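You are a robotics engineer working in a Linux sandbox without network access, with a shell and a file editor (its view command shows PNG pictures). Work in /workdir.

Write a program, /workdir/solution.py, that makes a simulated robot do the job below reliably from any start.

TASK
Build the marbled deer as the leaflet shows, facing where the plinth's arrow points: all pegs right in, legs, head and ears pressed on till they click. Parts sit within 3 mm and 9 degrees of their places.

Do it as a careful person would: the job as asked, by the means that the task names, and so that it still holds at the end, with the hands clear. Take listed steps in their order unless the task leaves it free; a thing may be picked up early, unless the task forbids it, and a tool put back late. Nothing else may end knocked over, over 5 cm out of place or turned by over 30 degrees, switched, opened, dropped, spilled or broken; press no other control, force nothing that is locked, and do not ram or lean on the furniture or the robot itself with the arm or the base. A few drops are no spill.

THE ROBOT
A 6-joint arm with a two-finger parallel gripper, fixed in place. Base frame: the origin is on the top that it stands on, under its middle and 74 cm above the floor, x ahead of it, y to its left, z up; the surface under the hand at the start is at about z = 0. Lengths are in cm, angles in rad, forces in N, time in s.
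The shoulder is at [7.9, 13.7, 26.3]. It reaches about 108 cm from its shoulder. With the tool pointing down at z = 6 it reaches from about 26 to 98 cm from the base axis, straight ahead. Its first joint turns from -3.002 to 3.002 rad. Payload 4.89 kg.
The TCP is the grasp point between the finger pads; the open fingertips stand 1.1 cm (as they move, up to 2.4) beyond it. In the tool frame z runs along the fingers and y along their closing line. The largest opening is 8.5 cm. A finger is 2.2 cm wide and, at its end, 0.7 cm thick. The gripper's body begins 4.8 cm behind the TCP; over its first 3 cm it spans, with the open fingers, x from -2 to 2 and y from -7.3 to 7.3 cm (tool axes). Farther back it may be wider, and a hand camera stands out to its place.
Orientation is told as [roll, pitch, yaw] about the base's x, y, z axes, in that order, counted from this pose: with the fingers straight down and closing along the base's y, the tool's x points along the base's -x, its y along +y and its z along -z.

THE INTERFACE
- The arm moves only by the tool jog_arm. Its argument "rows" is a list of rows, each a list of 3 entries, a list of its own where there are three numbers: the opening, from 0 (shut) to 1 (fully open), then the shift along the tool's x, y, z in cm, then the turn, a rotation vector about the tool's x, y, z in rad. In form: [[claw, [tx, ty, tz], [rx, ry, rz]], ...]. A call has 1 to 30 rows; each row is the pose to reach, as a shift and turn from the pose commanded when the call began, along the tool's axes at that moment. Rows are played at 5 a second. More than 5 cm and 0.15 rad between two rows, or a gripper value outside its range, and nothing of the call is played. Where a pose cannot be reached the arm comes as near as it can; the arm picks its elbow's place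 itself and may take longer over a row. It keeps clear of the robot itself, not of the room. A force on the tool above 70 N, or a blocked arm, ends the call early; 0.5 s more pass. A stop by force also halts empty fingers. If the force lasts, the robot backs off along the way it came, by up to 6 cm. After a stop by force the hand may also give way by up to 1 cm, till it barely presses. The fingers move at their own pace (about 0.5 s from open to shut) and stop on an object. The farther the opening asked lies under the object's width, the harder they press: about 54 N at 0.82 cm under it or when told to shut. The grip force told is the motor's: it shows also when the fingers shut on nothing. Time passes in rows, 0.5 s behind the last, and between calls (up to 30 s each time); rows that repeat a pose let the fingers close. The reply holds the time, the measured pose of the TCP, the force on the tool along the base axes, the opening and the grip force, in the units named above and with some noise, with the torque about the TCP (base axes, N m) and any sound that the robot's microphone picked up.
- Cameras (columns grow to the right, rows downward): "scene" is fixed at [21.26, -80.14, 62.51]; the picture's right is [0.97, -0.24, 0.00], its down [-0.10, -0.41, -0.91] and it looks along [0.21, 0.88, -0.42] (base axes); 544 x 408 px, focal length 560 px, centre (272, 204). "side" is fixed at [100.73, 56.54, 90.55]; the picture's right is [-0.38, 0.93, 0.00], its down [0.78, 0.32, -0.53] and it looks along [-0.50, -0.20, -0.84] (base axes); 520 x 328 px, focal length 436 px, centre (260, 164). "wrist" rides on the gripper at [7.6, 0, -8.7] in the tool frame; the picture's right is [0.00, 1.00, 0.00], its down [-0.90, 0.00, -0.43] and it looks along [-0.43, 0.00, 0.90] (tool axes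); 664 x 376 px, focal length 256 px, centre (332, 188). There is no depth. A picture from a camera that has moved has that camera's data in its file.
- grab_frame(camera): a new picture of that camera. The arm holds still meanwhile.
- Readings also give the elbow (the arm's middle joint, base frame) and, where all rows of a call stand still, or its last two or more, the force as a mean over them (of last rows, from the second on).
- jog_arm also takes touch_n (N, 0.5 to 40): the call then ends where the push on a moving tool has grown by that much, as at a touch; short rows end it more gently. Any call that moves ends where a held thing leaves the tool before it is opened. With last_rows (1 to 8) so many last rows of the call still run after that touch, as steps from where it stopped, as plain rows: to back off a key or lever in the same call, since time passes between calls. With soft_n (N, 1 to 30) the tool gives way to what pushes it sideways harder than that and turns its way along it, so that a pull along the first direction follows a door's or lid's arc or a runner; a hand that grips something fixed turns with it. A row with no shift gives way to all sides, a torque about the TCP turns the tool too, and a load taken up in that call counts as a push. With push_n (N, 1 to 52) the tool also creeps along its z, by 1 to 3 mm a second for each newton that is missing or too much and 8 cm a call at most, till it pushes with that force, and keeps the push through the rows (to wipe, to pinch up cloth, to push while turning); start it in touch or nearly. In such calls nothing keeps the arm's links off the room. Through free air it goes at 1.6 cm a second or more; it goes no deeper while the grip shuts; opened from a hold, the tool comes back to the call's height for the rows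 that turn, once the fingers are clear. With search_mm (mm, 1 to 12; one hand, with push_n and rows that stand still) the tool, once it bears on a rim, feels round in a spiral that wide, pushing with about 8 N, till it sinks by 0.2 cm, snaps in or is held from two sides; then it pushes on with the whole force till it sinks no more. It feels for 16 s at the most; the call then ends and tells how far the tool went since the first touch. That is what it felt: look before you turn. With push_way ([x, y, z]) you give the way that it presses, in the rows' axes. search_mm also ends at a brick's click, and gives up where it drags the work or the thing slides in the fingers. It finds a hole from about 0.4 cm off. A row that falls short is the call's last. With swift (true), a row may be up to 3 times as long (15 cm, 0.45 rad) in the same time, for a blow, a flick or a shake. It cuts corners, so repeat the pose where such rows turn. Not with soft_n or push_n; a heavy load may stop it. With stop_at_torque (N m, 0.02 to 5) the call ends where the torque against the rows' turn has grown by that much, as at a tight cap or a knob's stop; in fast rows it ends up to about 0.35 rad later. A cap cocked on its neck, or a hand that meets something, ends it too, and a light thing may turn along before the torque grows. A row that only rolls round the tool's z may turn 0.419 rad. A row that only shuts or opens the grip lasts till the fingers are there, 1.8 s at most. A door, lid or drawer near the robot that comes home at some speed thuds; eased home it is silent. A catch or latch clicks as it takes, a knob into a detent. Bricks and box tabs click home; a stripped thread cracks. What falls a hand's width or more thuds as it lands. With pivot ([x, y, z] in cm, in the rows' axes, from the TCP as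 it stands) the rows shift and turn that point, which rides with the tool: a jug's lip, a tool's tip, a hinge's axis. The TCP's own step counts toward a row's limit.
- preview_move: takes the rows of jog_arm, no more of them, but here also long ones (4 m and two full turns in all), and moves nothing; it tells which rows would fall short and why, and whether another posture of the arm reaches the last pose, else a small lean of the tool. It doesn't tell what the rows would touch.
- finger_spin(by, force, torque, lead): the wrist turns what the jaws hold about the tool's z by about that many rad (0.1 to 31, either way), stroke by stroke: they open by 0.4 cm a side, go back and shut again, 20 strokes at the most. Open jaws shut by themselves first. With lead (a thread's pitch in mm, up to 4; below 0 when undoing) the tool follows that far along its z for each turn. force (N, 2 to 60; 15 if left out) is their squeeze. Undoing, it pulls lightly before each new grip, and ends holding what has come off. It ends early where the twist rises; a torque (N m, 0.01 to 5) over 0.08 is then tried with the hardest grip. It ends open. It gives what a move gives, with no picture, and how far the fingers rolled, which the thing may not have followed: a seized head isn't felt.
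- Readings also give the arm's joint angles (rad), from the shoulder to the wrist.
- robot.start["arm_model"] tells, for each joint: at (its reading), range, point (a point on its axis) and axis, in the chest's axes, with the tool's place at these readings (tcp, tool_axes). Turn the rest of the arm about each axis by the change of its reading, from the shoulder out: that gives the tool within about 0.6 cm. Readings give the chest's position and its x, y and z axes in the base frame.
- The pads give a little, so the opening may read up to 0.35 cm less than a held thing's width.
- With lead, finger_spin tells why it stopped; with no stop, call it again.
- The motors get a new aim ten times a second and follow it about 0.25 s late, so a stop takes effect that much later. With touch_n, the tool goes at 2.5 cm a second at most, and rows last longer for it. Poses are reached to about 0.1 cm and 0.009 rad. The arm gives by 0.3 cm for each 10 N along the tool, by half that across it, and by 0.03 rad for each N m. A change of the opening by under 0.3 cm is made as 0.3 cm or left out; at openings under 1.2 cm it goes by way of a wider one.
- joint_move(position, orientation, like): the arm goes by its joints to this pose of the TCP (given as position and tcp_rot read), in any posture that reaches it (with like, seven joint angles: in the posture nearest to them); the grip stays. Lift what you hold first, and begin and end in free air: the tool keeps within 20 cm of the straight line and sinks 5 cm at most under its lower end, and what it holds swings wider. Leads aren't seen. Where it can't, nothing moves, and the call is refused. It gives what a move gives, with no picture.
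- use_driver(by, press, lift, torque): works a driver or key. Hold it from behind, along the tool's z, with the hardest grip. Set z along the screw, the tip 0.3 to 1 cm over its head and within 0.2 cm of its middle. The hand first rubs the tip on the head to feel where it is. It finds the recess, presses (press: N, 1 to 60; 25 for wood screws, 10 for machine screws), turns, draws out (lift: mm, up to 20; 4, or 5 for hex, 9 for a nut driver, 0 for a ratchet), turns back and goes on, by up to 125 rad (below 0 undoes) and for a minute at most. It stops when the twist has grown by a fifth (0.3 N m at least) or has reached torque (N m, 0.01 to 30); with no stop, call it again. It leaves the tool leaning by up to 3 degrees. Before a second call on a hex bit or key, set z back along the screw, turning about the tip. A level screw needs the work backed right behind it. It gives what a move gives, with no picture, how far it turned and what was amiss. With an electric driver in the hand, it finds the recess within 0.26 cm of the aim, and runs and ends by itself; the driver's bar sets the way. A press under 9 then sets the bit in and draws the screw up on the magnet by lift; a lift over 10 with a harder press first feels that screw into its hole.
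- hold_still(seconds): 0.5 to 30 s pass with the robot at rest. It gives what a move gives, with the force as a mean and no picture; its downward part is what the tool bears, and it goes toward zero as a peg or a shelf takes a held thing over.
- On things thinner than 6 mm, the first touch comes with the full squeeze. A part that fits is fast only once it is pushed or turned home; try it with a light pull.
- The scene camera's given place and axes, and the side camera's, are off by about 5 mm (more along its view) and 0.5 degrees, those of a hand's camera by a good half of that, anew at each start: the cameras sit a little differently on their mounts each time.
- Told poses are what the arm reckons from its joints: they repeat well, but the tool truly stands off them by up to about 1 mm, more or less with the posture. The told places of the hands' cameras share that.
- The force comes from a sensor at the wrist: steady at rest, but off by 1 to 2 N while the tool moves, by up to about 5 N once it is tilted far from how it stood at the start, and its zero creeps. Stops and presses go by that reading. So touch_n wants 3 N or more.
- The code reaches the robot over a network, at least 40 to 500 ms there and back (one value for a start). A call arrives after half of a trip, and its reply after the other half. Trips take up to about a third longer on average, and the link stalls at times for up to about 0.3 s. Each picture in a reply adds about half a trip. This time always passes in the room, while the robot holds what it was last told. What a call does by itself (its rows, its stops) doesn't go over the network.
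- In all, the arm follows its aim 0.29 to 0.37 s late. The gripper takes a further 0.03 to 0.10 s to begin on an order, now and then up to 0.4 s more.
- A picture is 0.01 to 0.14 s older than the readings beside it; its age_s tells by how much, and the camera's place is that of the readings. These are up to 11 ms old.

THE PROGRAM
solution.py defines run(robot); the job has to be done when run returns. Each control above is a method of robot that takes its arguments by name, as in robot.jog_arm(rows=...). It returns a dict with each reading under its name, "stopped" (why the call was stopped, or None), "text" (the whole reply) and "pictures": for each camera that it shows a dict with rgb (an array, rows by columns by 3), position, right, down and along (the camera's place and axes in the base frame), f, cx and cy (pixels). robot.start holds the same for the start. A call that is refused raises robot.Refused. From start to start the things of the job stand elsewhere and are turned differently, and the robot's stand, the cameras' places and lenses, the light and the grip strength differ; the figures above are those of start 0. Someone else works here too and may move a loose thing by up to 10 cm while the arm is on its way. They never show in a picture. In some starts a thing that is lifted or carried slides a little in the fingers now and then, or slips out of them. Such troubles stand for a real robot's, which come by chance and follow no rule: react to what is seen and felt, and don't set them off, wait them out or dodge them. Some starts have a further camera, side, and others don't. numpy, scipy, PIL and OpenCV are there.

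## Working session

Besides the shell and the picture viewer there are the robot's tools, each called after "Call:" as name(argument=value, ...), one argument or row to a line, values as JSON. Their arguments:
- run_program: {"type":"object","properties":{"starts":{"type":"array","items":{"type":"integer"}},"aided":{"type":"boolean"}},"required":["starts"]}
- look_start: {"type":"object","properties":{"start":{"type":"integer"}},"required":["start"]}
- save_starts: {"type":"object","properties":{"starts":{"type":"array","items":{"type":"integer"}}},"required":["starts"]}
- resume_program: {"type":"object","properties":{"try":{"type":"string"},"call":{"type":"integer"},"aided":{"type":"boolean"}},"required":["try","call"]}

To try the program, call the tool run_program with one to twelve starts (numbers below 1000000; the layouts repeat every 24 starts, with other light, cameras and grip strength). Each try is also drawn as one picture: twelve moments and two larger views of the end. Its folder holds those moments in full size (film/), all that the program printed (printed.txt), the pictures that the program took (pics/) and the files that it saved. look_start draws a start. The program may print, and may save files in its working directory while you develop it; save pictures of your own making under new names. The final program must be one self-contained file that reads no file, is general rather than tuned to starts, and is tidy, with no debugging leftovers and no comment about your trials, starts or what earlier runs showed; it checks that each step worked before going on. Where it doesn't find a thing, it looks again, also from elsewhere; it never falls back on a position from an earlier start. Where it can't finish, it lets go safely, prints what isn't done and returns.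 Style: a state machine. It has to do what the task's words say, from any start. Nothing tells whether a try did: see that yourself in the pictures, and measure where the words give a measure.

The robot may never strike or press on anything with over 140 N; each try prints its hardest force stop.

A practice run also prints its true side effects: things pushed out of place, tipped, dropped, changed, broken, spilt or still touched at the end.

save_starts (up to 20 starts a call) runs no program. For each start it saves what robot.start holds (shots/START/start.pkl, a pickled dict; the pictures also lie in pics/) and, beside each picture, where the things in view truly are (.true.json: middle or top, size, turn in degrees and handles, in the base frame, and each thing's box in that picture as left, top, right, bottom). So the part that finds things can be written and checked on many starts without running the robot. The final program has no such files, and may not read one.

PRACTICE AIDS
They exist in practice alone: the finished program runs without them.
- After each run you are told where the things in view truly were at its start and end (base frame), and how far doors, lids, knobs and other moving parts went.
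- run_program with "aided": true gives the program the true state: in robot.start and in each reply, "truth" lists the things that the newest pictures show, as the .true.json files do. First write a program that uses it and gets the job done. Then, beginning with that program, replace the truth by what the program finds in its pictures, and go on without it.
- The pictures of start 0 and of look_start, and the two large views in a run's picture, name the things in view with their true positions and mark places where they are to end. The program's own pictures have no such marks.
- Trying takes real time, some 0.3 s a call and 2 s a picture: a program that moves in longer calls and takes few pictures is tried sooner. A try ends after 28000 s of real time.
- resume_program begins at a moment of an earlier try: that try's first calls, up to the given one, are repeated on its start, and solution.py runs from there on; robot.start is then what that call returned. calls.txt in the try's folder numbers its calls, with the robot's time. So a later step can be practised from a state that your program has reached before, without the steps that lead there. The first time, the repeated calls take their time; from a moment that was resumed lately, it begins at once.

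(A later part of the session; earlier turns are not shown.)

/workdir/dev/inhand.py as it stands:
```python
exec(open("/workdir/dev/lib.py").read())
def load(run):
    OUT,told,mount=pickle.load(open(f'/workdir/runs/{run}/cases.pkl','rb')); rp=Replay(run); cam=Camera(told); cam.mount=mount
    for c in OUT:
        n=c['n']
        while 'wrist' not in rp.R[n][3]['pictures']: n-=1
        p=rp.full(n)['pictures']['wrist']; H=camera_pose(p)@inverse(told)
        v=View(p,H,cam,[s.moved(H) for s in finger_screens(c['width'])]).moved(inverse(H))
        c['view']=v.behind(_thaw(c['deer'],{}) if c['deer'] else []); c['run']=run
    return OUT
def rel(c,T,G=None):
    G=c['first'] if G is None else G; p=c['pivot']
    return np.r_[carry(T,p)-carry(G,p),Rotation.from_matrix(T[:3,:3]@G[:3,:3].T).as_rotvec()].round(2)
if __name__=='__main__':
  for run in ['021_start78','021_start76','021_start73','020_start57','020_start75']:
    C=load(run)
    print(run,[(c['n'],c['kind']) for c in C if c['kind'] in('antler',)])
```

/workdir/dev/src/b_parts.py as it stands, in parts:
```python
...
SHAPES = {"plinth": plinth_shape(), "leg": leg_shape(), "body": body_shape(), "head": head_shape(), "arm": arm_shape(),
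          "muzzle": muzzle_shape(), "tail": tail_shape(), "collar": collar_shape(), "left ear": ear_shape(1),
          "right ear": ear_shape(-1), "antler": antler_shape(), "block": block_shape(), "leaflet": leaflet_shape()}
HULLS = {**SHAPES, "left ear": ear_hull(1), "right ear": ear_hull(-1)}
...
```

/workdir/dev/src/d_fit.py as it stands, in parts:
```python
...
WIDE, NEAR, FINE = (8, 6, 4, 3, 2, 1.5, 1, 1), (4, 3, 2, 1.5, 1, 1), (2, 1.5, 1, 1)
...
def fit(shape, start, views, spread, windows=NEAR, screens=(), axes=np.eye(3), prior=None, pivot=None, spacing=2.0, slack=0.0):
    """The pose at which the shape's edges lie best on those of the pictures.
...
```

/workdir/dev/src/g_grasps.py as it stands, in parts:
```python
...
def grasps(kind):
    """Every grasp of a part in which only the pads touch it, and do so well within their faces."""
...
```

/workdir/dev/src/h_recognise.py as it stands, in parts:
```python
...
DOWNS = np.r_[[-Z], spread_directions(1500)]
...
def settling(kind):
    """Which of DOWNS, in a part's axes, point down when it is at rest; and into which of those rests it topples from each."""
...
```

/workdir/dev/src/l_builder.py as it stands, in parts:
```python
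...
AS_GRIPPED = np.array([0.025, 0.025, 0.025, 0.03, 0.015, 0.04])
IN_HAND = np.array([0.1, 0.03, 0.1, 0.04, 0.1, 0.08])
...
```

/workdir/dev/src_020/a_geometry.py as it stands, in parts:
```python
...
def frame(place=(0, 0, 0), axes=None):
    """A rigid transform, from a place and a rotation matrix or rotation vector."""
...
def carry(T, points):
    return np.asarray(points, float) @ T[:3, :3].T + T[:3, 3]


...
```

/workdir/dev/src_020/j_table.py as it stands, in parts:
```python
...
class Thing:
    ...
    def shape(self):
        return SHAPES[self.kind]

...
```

View /tmp/a.png

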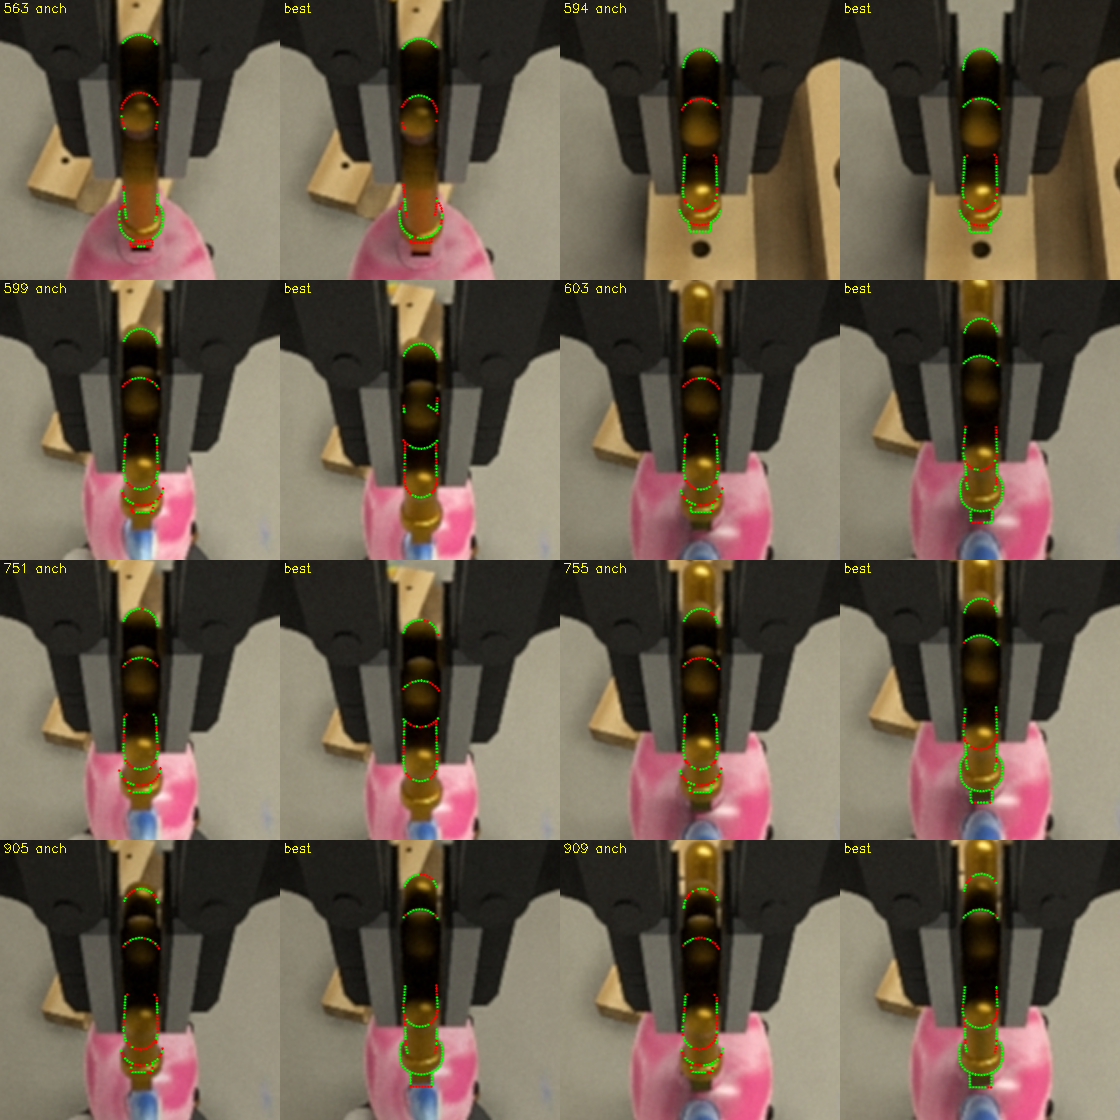

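```bash
cd /workdir/runs; grep -B1 SLID 021_*/log.txt | grep "in hand" | cut -c1-220; sed -n '/^\[60[0-9]\]/p;/^\[61[0-6]\]/p' 021_start78/calls.log | cut -c1-200; grep -n "^\[6[01][0-9]\]" 021_start78/log.txt | cut -c1-160 | head
```

```text
021_start73/log.txt-[127] in hand 0.835 0.944 [-0.04 -0.03 -0.02 -0.01  0.   -0.01] [-0.11 -0.05  0.08 -0.   -0.   -0.01]
021_start73/log.txt-[274] in hand 0.799 0.942 [ 0.01 -0.01  0.01 -0.    0.   -0.02] [ 0.   -0.02  0.1  -0.    0.1  -0.01]
021_start73/log.txt-[588] in hand 0.513 0.965 [ 0.02 -0.01  0.01  0.01 -0.    0.  ] [ 0.14  0.04 -0.05  0.22  0.08  0.03]
021_start76/log.txt-[150] in hand 0.907 0.915 [ 0.11  0.03  0.06 -0.01  0.02 -0.02] [ 0.13  0.04  0.08 -0.01  0.   -0.01]
021_start76/log.txt-[409] in hand 0.795 0.939 [ 0.03 -0.    0.03  0.    0.01  0.  ] [ 0.04 -0.01  0.06  0.02  0.06  0.01]
021_start76/log.txt-[430] in hand 0.577 0.973 [ 0.04  0.02  0.02  0.02  0.01 -0.02] [0.1  0.   0.13 0.01 0.02 0.02]
021_start76/log.txt-[504] in hand 0.75 0.856 [-0.01 -0.01 -0.01  0.01 -0.01  0.  ] [-0.07  0.   -0.06  0.01 -0.   -0.  ]
021_start77/log.txt-[145] in hand 0.865 0.899 [ 0.11  0.05  0.06  0.01  0.01 -0.03] [ 0.16  0.05  0.01  0.01  0.01 -0.02]
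021_start77/log.txt-[424] in hand 0.734 0.876 [ 0.02  0.    0.02  0.   -0.    0.02] [ 0.07  0.03  0.07  0.   -0.    0.01]
021_start78/log.txt-[160] in hand 0.532 0.817 [-0.02 -0.02 -0.   -0.02  0.02 -0.05] [-0.35 -0.    0.32 -0.09 -0.01  0.01]
021_start78/log.txt-[276] in hand 0.72 0.876 [-0.06 -0.01 -0.06 -0.02 -0.02  0.01] [-0.06 -0.01 -0.08 -0.03 -0.02  0.07]
021_start78/log.txt-[1116] in hand 0.691 0.873 [ 0.01 -0.02  0.    0.01  0.   -0.03] [ 0.01  0.07  0.01  0.04  0.02 -0.06]
[600] t=1282.4 jog_arm 4  p=[41.78, 32.35, 29.18] F=[-0.7, -1.5, 0.5] M=[0.2, -0.11, -0.01] w=0.99 g=34.4  
[601] t=1283.5 jog_arm 2  p=[41.65, 32.34, 27.67] F=[-0.9, -1.1, 0.6] M=[0.16, -0.14, -0.02] w=0.99 g=34.3  
[602] t=1284.4 jog_arm 1  p=[41.74, 32.25, 27.66] F=[-0.4, -1.1, 0.2] M=[0.15, -0.08, 0.0] w=0.99 g=34.2  
[604] t=1286.1 jog_arm 1  p=[41.76, 32.33, 27.44] F=[-0.6, -0.6, 0.7] M=[0.07, -0.09, 0.0] w=0.99 g=34.4  
[605] t=1287.4 jog_arm 3  p=[41.75, 32.34, 27.45] F=[-0.57, -0.68, 0.7] M=[0.1, -0.09, 0.0] w=0.99 g=34.1  
[606] t=1289.4 jog_arm 22 {'touch_n': 4} p=[41.75, 32.34, 27.26] F=[-1.0, -1.2, 0.3] M=[0.14, -0.16, -0.01] w=0.99 g=34.4 stopped in row 7: the force on the tool changed by as much a 
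[607] t=1290.7 jog_arm 3  p=[41.75, 32.34, 27.26] F=[-1.2, -1.11, 0.1] M=[0.14, -0.19, -0.01] w=0.99 g=34.2  
[608] t=1291.5 jog_arm 1  p=[41.75, 32.34, 27.26] F=[-1.4, -1.3, -0.2] M=[0.16, -0.21, -0.01] w=0.99 g=34.3  
[609] t=1293.2 jog_arm 19 {'touch_n': 7} p=[41.7, 32.33, 27.24] F=[-0.4, -1.1, 0.3] M=[0.14, -0.07, -0.02] w=0.99 g=34.4 stopped in row 6: the force on the tool changed by as much a 
[610] t=1294.5 jog_arm 3  p=[41.71, 32.33, 27.24] F=[-0.39, -1.22, -0.01] M=[0.15, -0.08, -0.02] w=0.99 g=34.1  
[611] t=1295.6 jog_arm 2  p=[41.71, 32.33, 27.54] F=[-0.7, -0.8, -0.4] M=[0.09, -0.12, -0.02] w=0.99 g=34.4  
[612] t=1296.4 jog_arm 1  p=[41.59, 32.26, 27.54] F=[-0.7, -0.8, -0.2] M=[0.09, -0.1, -0.02] w=0.99 g=34.0  
[613] t=1297.7 jog_arm 3  p=[41.59, 32.26, 27.54] F=[-0.63, -0.71, -0.27] M=[0.12, -0.11, -0.02] w=0.99 g=34.4  
[614] t=1299.7 jog_arm 23 {'touch_n': 4} p=[41.62, 32.24, 27.25] F=[-0.5, -0.8, 0.5] M=[0.11, -0.07, -0.03] w=0.99 g=34.4 stopped in row 7: the force on the tool changed by as much a 
[615] t=1301.0 jog_arm 3  p=[41.62, 32.24, 27.25] F=[-0.56, -0.87, 0.25] M=[0.12, -0.09, -0.02] w=0.99 g=34.3  
[616] t=1301.9 jog_arm 1  p=[41.62, 32.24, 27.25] F=[-0.52, -0.84, 0.19] M=[0.1, -0.04, -0.02] w=0.99 g=34.5  
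221:[603] in hand 0.649 0.631 [ 0.01  0.    0.01  0.01  0.   -0.  ] [ 0.03  0.01  0.02  0.    0.02 -0.  ]
222:[603] deer 0.841 1259.0 [ 0.106  0.003 -0.03  -0.005  0.     0.004]
223:[607] touch 4 1.26 [ 0.746 -0.16  -0.6  ]
224:[610] touch 7 1.241 [ 0.261  0.497 -0.716]
225:[612] probe [ 0.16 -0.    0.  ]
226:[615] touch 4 1.25 [0.068 0.167 0.518]
227:[618] touch 7 1.25 [0.109 0.124 0.488]
```

```bash
cd /workdir/dev; cat > /tmp/c3.py <<'E'
exec(open('/workdir/dev/inhand.py').read().split("if __name__")[0])
for run in ['021_start78','021_start76','021_start73','020_start57','020_start75']:
  C=load(run)
  for c in C:
    sh=SHAPES[c['kind']]; G=c['first']; p=c['pivot']; V=[c['view']]
    a=fit(sh,G,V,AS_GRIPPED,NEAR+FINE,pivot=p)
    d=rel(c,c['found'])
    if a.score<0.72 or abs(d[4])>0.06 or np.abs(d[:3]).max()>0.12: print(run,c['grip'],c['n'],c['kind'],round(a.score,2),int(a.seen),rel(c,a.pose),'found',d,'down',(-c['holder'][2,:3]).round(1))
E
OMP_NUM_THREADS=1 python3 /tmp/c3.py
```

```text
021_start78 158 160 leg 0.53 147 [-0.02 -0.02 -0.   -0.02  0.02 -0.05] found [-0.35 -0.    0.32 -0.09 -0.01  0.01] down [ 0.8 -0.2  0.6]
021_start78 158 166 leg 0.9 146 [-0.07 -0.02 -0.04 -0.02  0.   -0.03] found [-0.32  0.    0.32 -0.07 -0.    0.  ] down [-0.6  0.1  0.8]
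021_start78 158 170 leg 0.84 148 [-0.06 -0.02 -0.04 -0.03  0.   -0.03] found [-0.31 -0.01  0.33 -0.08  0.    0.01] down [-0.6  0.1  0.8]
021_start78 265 276 arm 0.72 116 [-0.06 -0.01 -0.06 -0.02 -0.02  0.01] found [-0.06 -0.01 -0.08 -0.03 -0.02  0.07] down [-0.  0.  1.]
021_start78 552 559 antler 0.68 77 [-0.02 -0.01 -0.02  0.01 -0.   -0.  ] found [-0.02 -0.01 -0.02  0.01 -0.   -0.  ] down [-0. -0.  1.]
021_start78 552 563 antler 0.62 80 [-0.02 -0.01 -0.02  0.01  0.   -0.01] found [-0.02 -0.01 -0.02  0.01  0.   -0.01] down [-0.  0.  1.]
021_start78 592 599 antler 0.67 83 [0.01 0.   0.01 0.01 0.   0.  ] found [0.01 0.   0.01 0.01 0.   0.  ] down [-0. -0.  1.]
021_start78 592 603 antler 0.65 83 [ 0.01  0.    0.01  0.01  0.   -0.  ] found [ 0.01  0.    0.01  0.01  0.   -0.  ] down [0. 0. 1.]
021_start78 592 751 antler 0.65 82 [ 0.    0.01  0.    0.    0.   -0.01] found [ 0.    0.01  0.    0.    0.   -0.01] down [ 0. -0.  1.]
021_start78 592 755 antler 0.65 84 [ 0.01  0.    0.01  0.    0.   -0.  ] found [ 0.01  0.    0.01  0.    0.   -0.  ] down [0. 0. 1.]
021_start78 592 905 antler 0.65 81 [ 0.    0.   -0.    0.01  0.    0.  ] found [ 0.    0.   -0.    0.01  0.    0.  ] down [ 0. -0.  1.]
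021_start78 592 909 antler 0.61 84 [ 0.01 -0.    0.    0.01  0.    0.02] found [ 0.01 -0.    0.    0.01  0.    0.02] down [ 0. -0.  1.]
021_start78 1114 1116 antler 0.69 62 [ 0.01 -0.02  0.    0.01  0.   -0.03] found [ 0.01  0.07  0.01  0.04  0.02 -0.06] down [-0.7  0.1  0.7]
021_start76 142 150 leg 0.91 164 [ 0.11  0.03  0.06 -0.01  0.02 -0.02] found [ 0.13  0.04  0.08 -0.01  0.   -0.01] down [0.6 0.  0.8]
021_start76 142 153 leg 0.68 97 [ 0.02  0.02  0.02  0.    0.   -0.01] found [ 0.13  0.04  0.08 -0.    0.   -0.01] down [ 0.6 -0.   0.8]
021_start76 428 430 left ear 0.58 92 [ 0.04  0.02  0.02  0.02  0.01 -0.02] found [0.1  0.   0.13 0.01 0.02 0.02] down [-0.8  0.   0.6]
021_start76 428 436 left ear 0.55 93 [ 0.02  0.01  0.02  0.02  0.01 -0.02] found [ 0.11 -0.02  0.14  0.01  0.02  0.04] down [0.4 0.7 0.7]
021_start76 428 440 left ear 0.57 92 [ 0.03  0.01  0.02  0.02  0.01 -0.02] found [ 0.11 -0.02  0.14  0.01  0.02  0.03] down [0.4 0.7 0.7]
021_start76 465 478 right ear 0.71 72 [-0.05  0.   -0.03 -0.01 -0.   -0.03] found [-0.05  0.   -0.03 -0.01 -0.   -0.03] down [-0.7  0.6  0.2]
021_start76 502 509 antler 0.6 79 [-0.02 -0.02 -0.01  0.01 -0.01 -0.01] found [-0.07  0.   -0.06  0.01  0.   -0.01] down [-0. -0.  1.]
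021_start76 502 512 antler 0.59 81 [-0.02 -0.01 -0.01  0.01 -0.01 -0.01] found [-0.07  0.   -0.06  0.01  0.   -0.02] down [-0. -0.  1.]
021_start73 265 274 tail 0.8 87 [ 0.01 -0.01  0.01 -0.    0.   -0.02] found [ 0.   -0.02  0.1  -0.    0.1  -0.01] down [-0.2  0.   1. ]
021_start73 265 277 tail 0.74 69 [ 0.01 -0.01  0.01  0.    0.   -0.02] found [ 0.   -0.03  0.1   0.    0.1  -0.01] down [-0.1 -0.   1. ]
020_start57 130 132 leg 0.63 185 [ 0.07  0.02  0.05 -0.03  0.01  0.  ] found [ 0.18  0.02 -0.   -0.01 -0.02  0.03] down [-0.8 -0.   0.6]
020_start57 130 139 leg 0.76 186 [ 0.08  0.01  0.05 -0.02  0.02  0.01] found [ 0.2   0.02 -0.04  0.01 -0.01  0.04] down [0.6 0.  0.8]
020_start57 130 143 leg 0.68 99 [ 0.03  0.01  0.04 -0.02  0.01  0.01] found [ 0.16  0.03 -0.01 -0.01 -0.    0.03] down [0.6 0.  0.8]
020_start57 293 295 tail 0.76 100 [ 0.03  0.02  0.02 -0.    0.    0.01] found [ 0.04  0.03  0.   -0.01  0.11  0.01] down [-0.2 -0.   1. ]
020_start57 293 301 tail 0.46 100 [ 0.02  0.01  0.01  0.   -0.    0.02] found [0.02 0.03 0.04 0.01 0.12 0.01] down [-0.1  0.   1. ]
020_start57 293 304 tail 0.71 70 [ 0.01  0.    0.01 -0.   -0.    0.02] found [-0.    0.03  0.07  0.01  0.09  0.01] down [-0.1 -0.   1. ]
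020_start57 379 381 head 0.76 461 [ 0.07 -0.01  0.04  0.01 -0.01  0.  ] found [ 0.14  0.01  0.02 -0.    0.    0.  ] down [-0.3 -0.   0.9]
020_start57 379 387 head 0.8 458 [0.1  0.01 0.05 0.   0.   0.  ] found [0.14 0.01 0.03 0.   0.01 0.  ] down [-0.3  0.   0.9]
020_start57 379 391 head 0.84 459 [ 0.09 -0.    0.05  0.01  0.    0.  ] found [0.13 0.   0.04 0.   0.01 0.  ] down [-0.3  0.   0.9]
020_start57 563 575 right ear 0.66 165 [0.06 0.02 0.05 0.03 0.   0.01] found [ 0.13  0.01 -0.01  0.03  0.05  0.01] down [0.5 0.7 0.6]Traceback (most recent call last):
  File "/tmp/c3.py", line 7, in <module>
    d=rel(c,c['found'])
            ~^^^^^^^^^
KeyError: 'found'
```

```bash
cd /workdir/dev; cat > /tmp/c4.py <<'E'
exec(open('/workdir/dev/inhand.py').read().split("if __name__")[0])
def ev(r): return (r.score-0.45)*r.seen
out=[]
for run in sys.argv[1:]:
  C=load(run)
  for c in C:
    if c['kind'] not in ('antler','left ear','right ear','tail','arm','muzzle'): continue
    sh=SHAPES[c['kind']]; G=c['first']; p=c['pivot']; V=[c['view']]; t=time.time()
    a=fit(sh,G,V,AS_GRIPPED,NEAR+FINE,pivot=p)
    b=fit(sh,a.pose,V,IN_HAND,NEAR+FINE,prior=G,pivot=p)
    P=carry(G,p); res=[]
    for dx,dz,ry in itertools.product((-.35,0,.35),(-.35,0,.35),(-.4,-.2,0,.2,.4)):
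        T=frame(P+[dx,0,dz])@frame(axes=Y*ry)@frame(-P)@G
        res.append(fit(sh,T,V,[.2,.04,.2,.06,.12,.06],NEAR,pivot=p))
    r=max(res,key=lambda r:ev(r)-6*np.linalg.norm(rel(c,r.pose)*[1,1,1,2,2,2]))
    print(run[4:],c['grip'],c['n'],c['kind'],'|',round(a.score,2),int(ev(a)),'|',round(b.score,2),int(ev(b)),'|',round(r.score,2),int(ev(r)),rel(c,r.pose)[[0,2,4]],'GAIN',round((ev(r)-ev(a))/a.seen,2),round(time.time()-t,1))
E
OMP_NUM_THREADS=1 python3 /tmp/c4.py 021_start78 021_start76 020_start57 | awk '{ if ($(NF-1) > 0.04) print }'
```

```text
start78 265 276 arm | 0.72 31 | 0.88 50 | 0.88 49 [-0.08 -0.05 -0.02] GAIN 0.16 0.8
start78 300 308 tail | 0.85 37 | 0.86 39 | 0.9 42 [-0.1   0.16  0.13] GAIN 0.05 0.5
start78 517 519 right ear | 0.88 40 | 0.92 43 | 0.93 44 [ 0.01  0.02 -0.01] GAIN 0.05 0.8
start78 517 529 right ear | 0.8 32 | 0.84 37 | 0.9 41 [-0.1   0.19 -0.19] GAIN 0.09 0.8
start78 552 559 antler | 0.68 17 | 0.73 21 | 0.74 22 [-0.01 -0.07  0.  ] GAIN 0.06 0.9
start78 552 563 antler | 0.62 13 | 0.63 14 | 0.72 21 [-0.27  0.17 -0.03] GAIN 0.1 1.0
start78 592 594 antler | 0.73 22 | 0.78 26 | 0.78 28 [-0.27  0.23  0.01] GAIN 0.07 0.9
start78 592 599 antler | 0.67 18 | 0.65 17 | 0.75 28 [-0.2   0.24  0.15] GAIN 0.13 1.2
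start78 592 603 antler | 0.65 16 | 0.63 15 | 0.79 33 [-0.24  0.28  0.17] GAIN 0.2 1.2
start78 592 751 antler | 0.65 16 | 0.63 15 | 0.77 32 [-0.22  0.24  0.16] GAIN 0.19 1.2
start78 592 755 antler | 0.65 16 | 0.61 13 | 0.84 39 [-0.1   0.09  0.16] GAIN 0.27 1.2
start78 592 905 antler | 0.65 16 | 0.67 18 | 0.84 41 [-0.34  0.1   0.2 ] GAIN 0.31 1.3
start78 592 909 antler | 0.61 13 | 0.63 15 | 0.83 37 [-0.26 -0.02  0.2 ] GAIN 0.29 1.3
start78 1114 1116 antler | 0.69 14 | 0.87 29 | 0.87 27 [-0.21  0.41  0.18] GAIN 0.2 1.0
start78 1205 1207 muzzle | 0.73 31 | 0.8 39 | 0.85 48 [-0.08  0.22  0.04] GAIN 0.15 0.8
start76 247 255 arm | 0.81 33 | 0.91 42 | 0.91 42 [-0.16  0.06  0.  ] GAIN 0.1 0.7
start76 247 258 arm | 0.87 38 | 0.93 44 | 0.94 44 [-0.14  0.05 -0.01] GAIN 0.06 0.9
start76 280 293 tail | 0.89 33 | 0.91 34 | 0.93 37 [-0.04  0.09  0.14] GAIN 0.05 0.5
start76 404 409 left ear | 0.8 42 | 0.94 59 | 0.94 60 [0.04 0.06 0.08] GAIN 0.14 0.8
start76 428 430 left ear | 0.58 11 | 0.97 48 | 0.98 51 [-0.06  0.31  0.09] GAIN 0.43 0.8
start76 428 436 left ear | 0.55 9 | 0.94 45 | 0.96 47 [0.08 0.19 0.01] GAIN 0.41 0.8
start76 428 440 left ear | 0.57 11 | 0.94 45 | 0.96 48 [0.   0.25 0.1 ] GAIN 0.4 0.8
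start76 502 504 antler | 0.75 23 | 0.86 31 | 0.9 34 [-0.28  0.18  0.02] GAIN 0.14 1.0
start76 502 509 antler | 0.6 12 | 0.73 21 | 0.75 23 [-0.09 -0.05  0.01] GAIN 0.14 1.0
start76 502 512 antler | 0.59 11 | 0.69 18 | 0.79 25 [-0.32  0.15 -0.03] GAIN 0.17 1.1
start76 533 535 antler | 0.84 31 | 0.86 35 | 0.89 38 [ 0.08 -0.15 -0.02] GAIN 0.1 1.0
start76 533 540 antler | 0.79 31 | 0.83 33 | 0.85 35 [ 0.08 -0.15 -0.02] GAIN 0.05 1.0
start57 255 257 arm | 0.87 52 | 0.92 57 | 0.92 58 [-0.08  0.03 -0.01] GAIN 0.05 0.7
start57 255 264 arm | 0.84 48 | 0.91 55 | 0.91 56 [-0.05 -0.02 -0.02] GAIN 0.07 0.7
start57 255 267 arm | 0.87 51 | 0.95 61 | 0.92 58 [-0.11  0.03 -0.  ] GAIN 0.05 0.8
start57 293 295 tail | 0.76 30 | 0.82 36 | 0.85 40 [0.03 0.04 0.14] GAIN 0.1 0.6
start57 293 301 tail | 0.46 0 | 0.56 10 | 0.6 14 [-0.19  0.35  0.04] GAIN 0.14 0.6
start57 293 304 tail | 0.71 17 | 0.73 19 | 0.83 26 [-0.12  0.26  0.02] GAIN 0.12 0.5
start57 482 488 right ear | 0.86 51 | 0.88 52 | 0.92 57 [-0.15  0.09  0.  ] GAIN 0.05 1.0
start57 507 519 right ear | 0.84 28 | 0.84 28 | 0.89 31 [-0.18  0.24 -0.03] GAIN 0.05 1.0
start57 563 575 right ear | 0.66 35 | 0.69 40 | 0.73 46 [0.02 0.17 0.11] GAIN 0.07 1.2
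start57 598 606 antler | 0.68 21 | 0.71 23 | 0.73 25 [-0.02  0.08  0.01] GAIN 0.05 1.2
start57 642 644 antler | 0.73 15 | 0.81 20 | 0.89 26 [ 0.17 -0.27 -0.05] GAIN 0.2 1.2
start57 642 649 antler | 0.78 17 | 0.82 20 | 0.84 24 [ 0.21 -0.33 -0.06] GAIN 0.14 1.2
start57 642 652 antler | 0.67 11 | 0.65 11 | 0.74 18 [ 0.21 -0.33 -0.06] GAIN 0.12 1.6
start57 683 685 antler | 0.73 29 | 0.77 34 | 0.78 35 [ 0.29 -0.23 -0.03] GAIN 0.06 1.3
start57 683 691 antler | 0.66 19 | 0.71 25 | 0.7 25 [-0.05  0.06  0.01] GAIN 0.06 1.7
start57 755 757 muzzle | 0.79 43 | 0.79 43 | 0.89 56 [-0.15  0.23 -0.03] GAIN 0.1 0.9
start57 813 815 muzzle | 0.78 43 | 0.78 42 | 0.87 54 [-0.18  0.25 -0.02] GAIN 0.09 1.0
```

```bash
cd /workdir/dev; cat > /tmp/r.py <<'E'
exec(open('/workdir/dev/lib.py').read())
for kind in ['leg','body','head','arm','muzzle','tail','collar','left ear','right ear','antler']:
    t=time.time(); rests,ends=settling(kind); shape=HULLS[kind]
    bulk = [np.prod(np.ptp(solid.points, axis=0)) for solid in shape.solids]
    height = ((shape.points - np.average([solid.middle for solid in shape.solids], 0, bulk)) @ DOWNS.T).max(0)
    n=len(grasps(kind))
    print(kind,n,round(time.time()-t,1),[(DOWNS[r].round(1).tolist(),round(float((ends==i).mean()),2),round(float(height[r]),2)) for i,r in enumerate(rests)])
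E
OMP_NUM_THREADS=1 python3 /tmp/r.py
```

```text
leg 11848 1.3 [([-0.0, -0.0, -1.0], 0.14, 2.08), ([-1.0, -0.2, -0.0], 0.3, 1.79), ([1.0, -0.1, 0.0], 0.38, 1.81), ([-0.5, -0.8, 0.3], 0.04, 2.23), ([-0.3, 1.0, -0.0], 0.07, 2.23), ([-0.0, -0.9, 0.3], 0.07, 2.24)]
body 5372 0.6 [([-0.0, -0.0, -1.0], 0.11, 3.51), ([-0.0, 1.0, 0.0], 0.45, 2.81), ([-0.0, -1.0, 0.0], 0.45, 2.81)]
head 15448 1.4 [([-0.0, -0.0, -1.0], 0.09, 3.48), ([-0.0, -1.0, 0.0], 0.41, 2.9), ([-0.0, 1.0, 0.0], 0.4, 2.92), ([-0.0, -0.4, 0.9], 0.07, 3.34), ([-0.0, 0.4, 0.9], 0.03, 3.35)]
arm 22188 2.2 [([-0.0, -0.0, -1.0], 0.02, 2.52), ([1.0, 0.0, -0.0], 0.33, 1.24), ([-0.3, 1.0, -0.0], 0.28, 1.27), ([-0.3, -0.9, -0.0], 0.19, 1.28), ([0.4, -0.9, -0.0], 0.08, 1.31), ([0.3, 1.0, -0.0], 0.05, 1.32), ([-0.8, -0.5, -0.4], 0.02, 1.74), ([-0.9, -0.1, -0.5], 0.04, 1.78)]
muzzle 18728 1.2 [([-0.0, -0.0, -1.0], 0.22, 1.27), ([-0.0, 0.1, 1.0], 0.33, 1.27), ([-0.0, -1.0, -0.3], 0.27, 1.33), ([-0.9, 0.5, 0.0], 0.09, 1.64), ([0.9, 0.5, 0.1], 0.06, 1.65), ([0.8, 0.5, -0.4], 0.02, 1.74), ([-0.0, 1.0, 0.0], 0.01, 2.55)]
tail 22802 1.2 [([-0.0, -0.0, -1.0], 0.19, 0.98), ([-0.0, -0.2, 1.0], 0.28, 0.96), ([0.7, -0.2, 0.7], 0.06, 1.06), ([-1.0, -0.2, 0.1], 0.23, 1.06), ([1.0, -0.2, 0.2], 0.2, 1.06), ([-0.8, -0.2, 0.6], 0.03, 1.06), ([0.6, -0.3, -0.7], 0.01, 1.28), ([-0.0, -1.0, 0.0], 0.01, 2.54)]
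collar 18160 1.0 [([-0.0, -0.0, -1.0], 0.48, 0.45), ([0.1, 0.1, 1.0], 0.48, 0.53), ([0.8, -0.6, 0.0], 0.02, 2.38), ([-0.8, -0.6, 0.1], 0.02, 2.38), ([0.1, 1.0, -0.0], 0.0, 2.66)]
left ear 22622 1.8 [([0.2, -1.0, -0.1], 0.54, 0.62), ([0.1, 1.0, -0.0], 0.32, 0.62), ([-0.6, 0.7, 0.4], 0.09, 0.83), ([0.8, 0.2, -0.6], 0.05, 1.02)]
right ear 22622 1.7 [([-0.1, -1.0, -0.0], 0.44, 0.62), ([-0.0, 1.0, 0.0], 0.5, 0.62), ([-0.8, -0.3, -0.5], 0.06, 1.03)]
antler 10788 1.8 [([-0.0, 1.0, 0.0], 0.39, 0.55), ([-0.2, -1.0, 0.0], 0.41, 0.61), ([-0.9, 0.5, 0.0], 0.09, 1.06), ([-0.9, -0.4, 0.0], 0.08, 1.09), ([0.9, -0.1, -0.4], 0.04, 1.62)]
```

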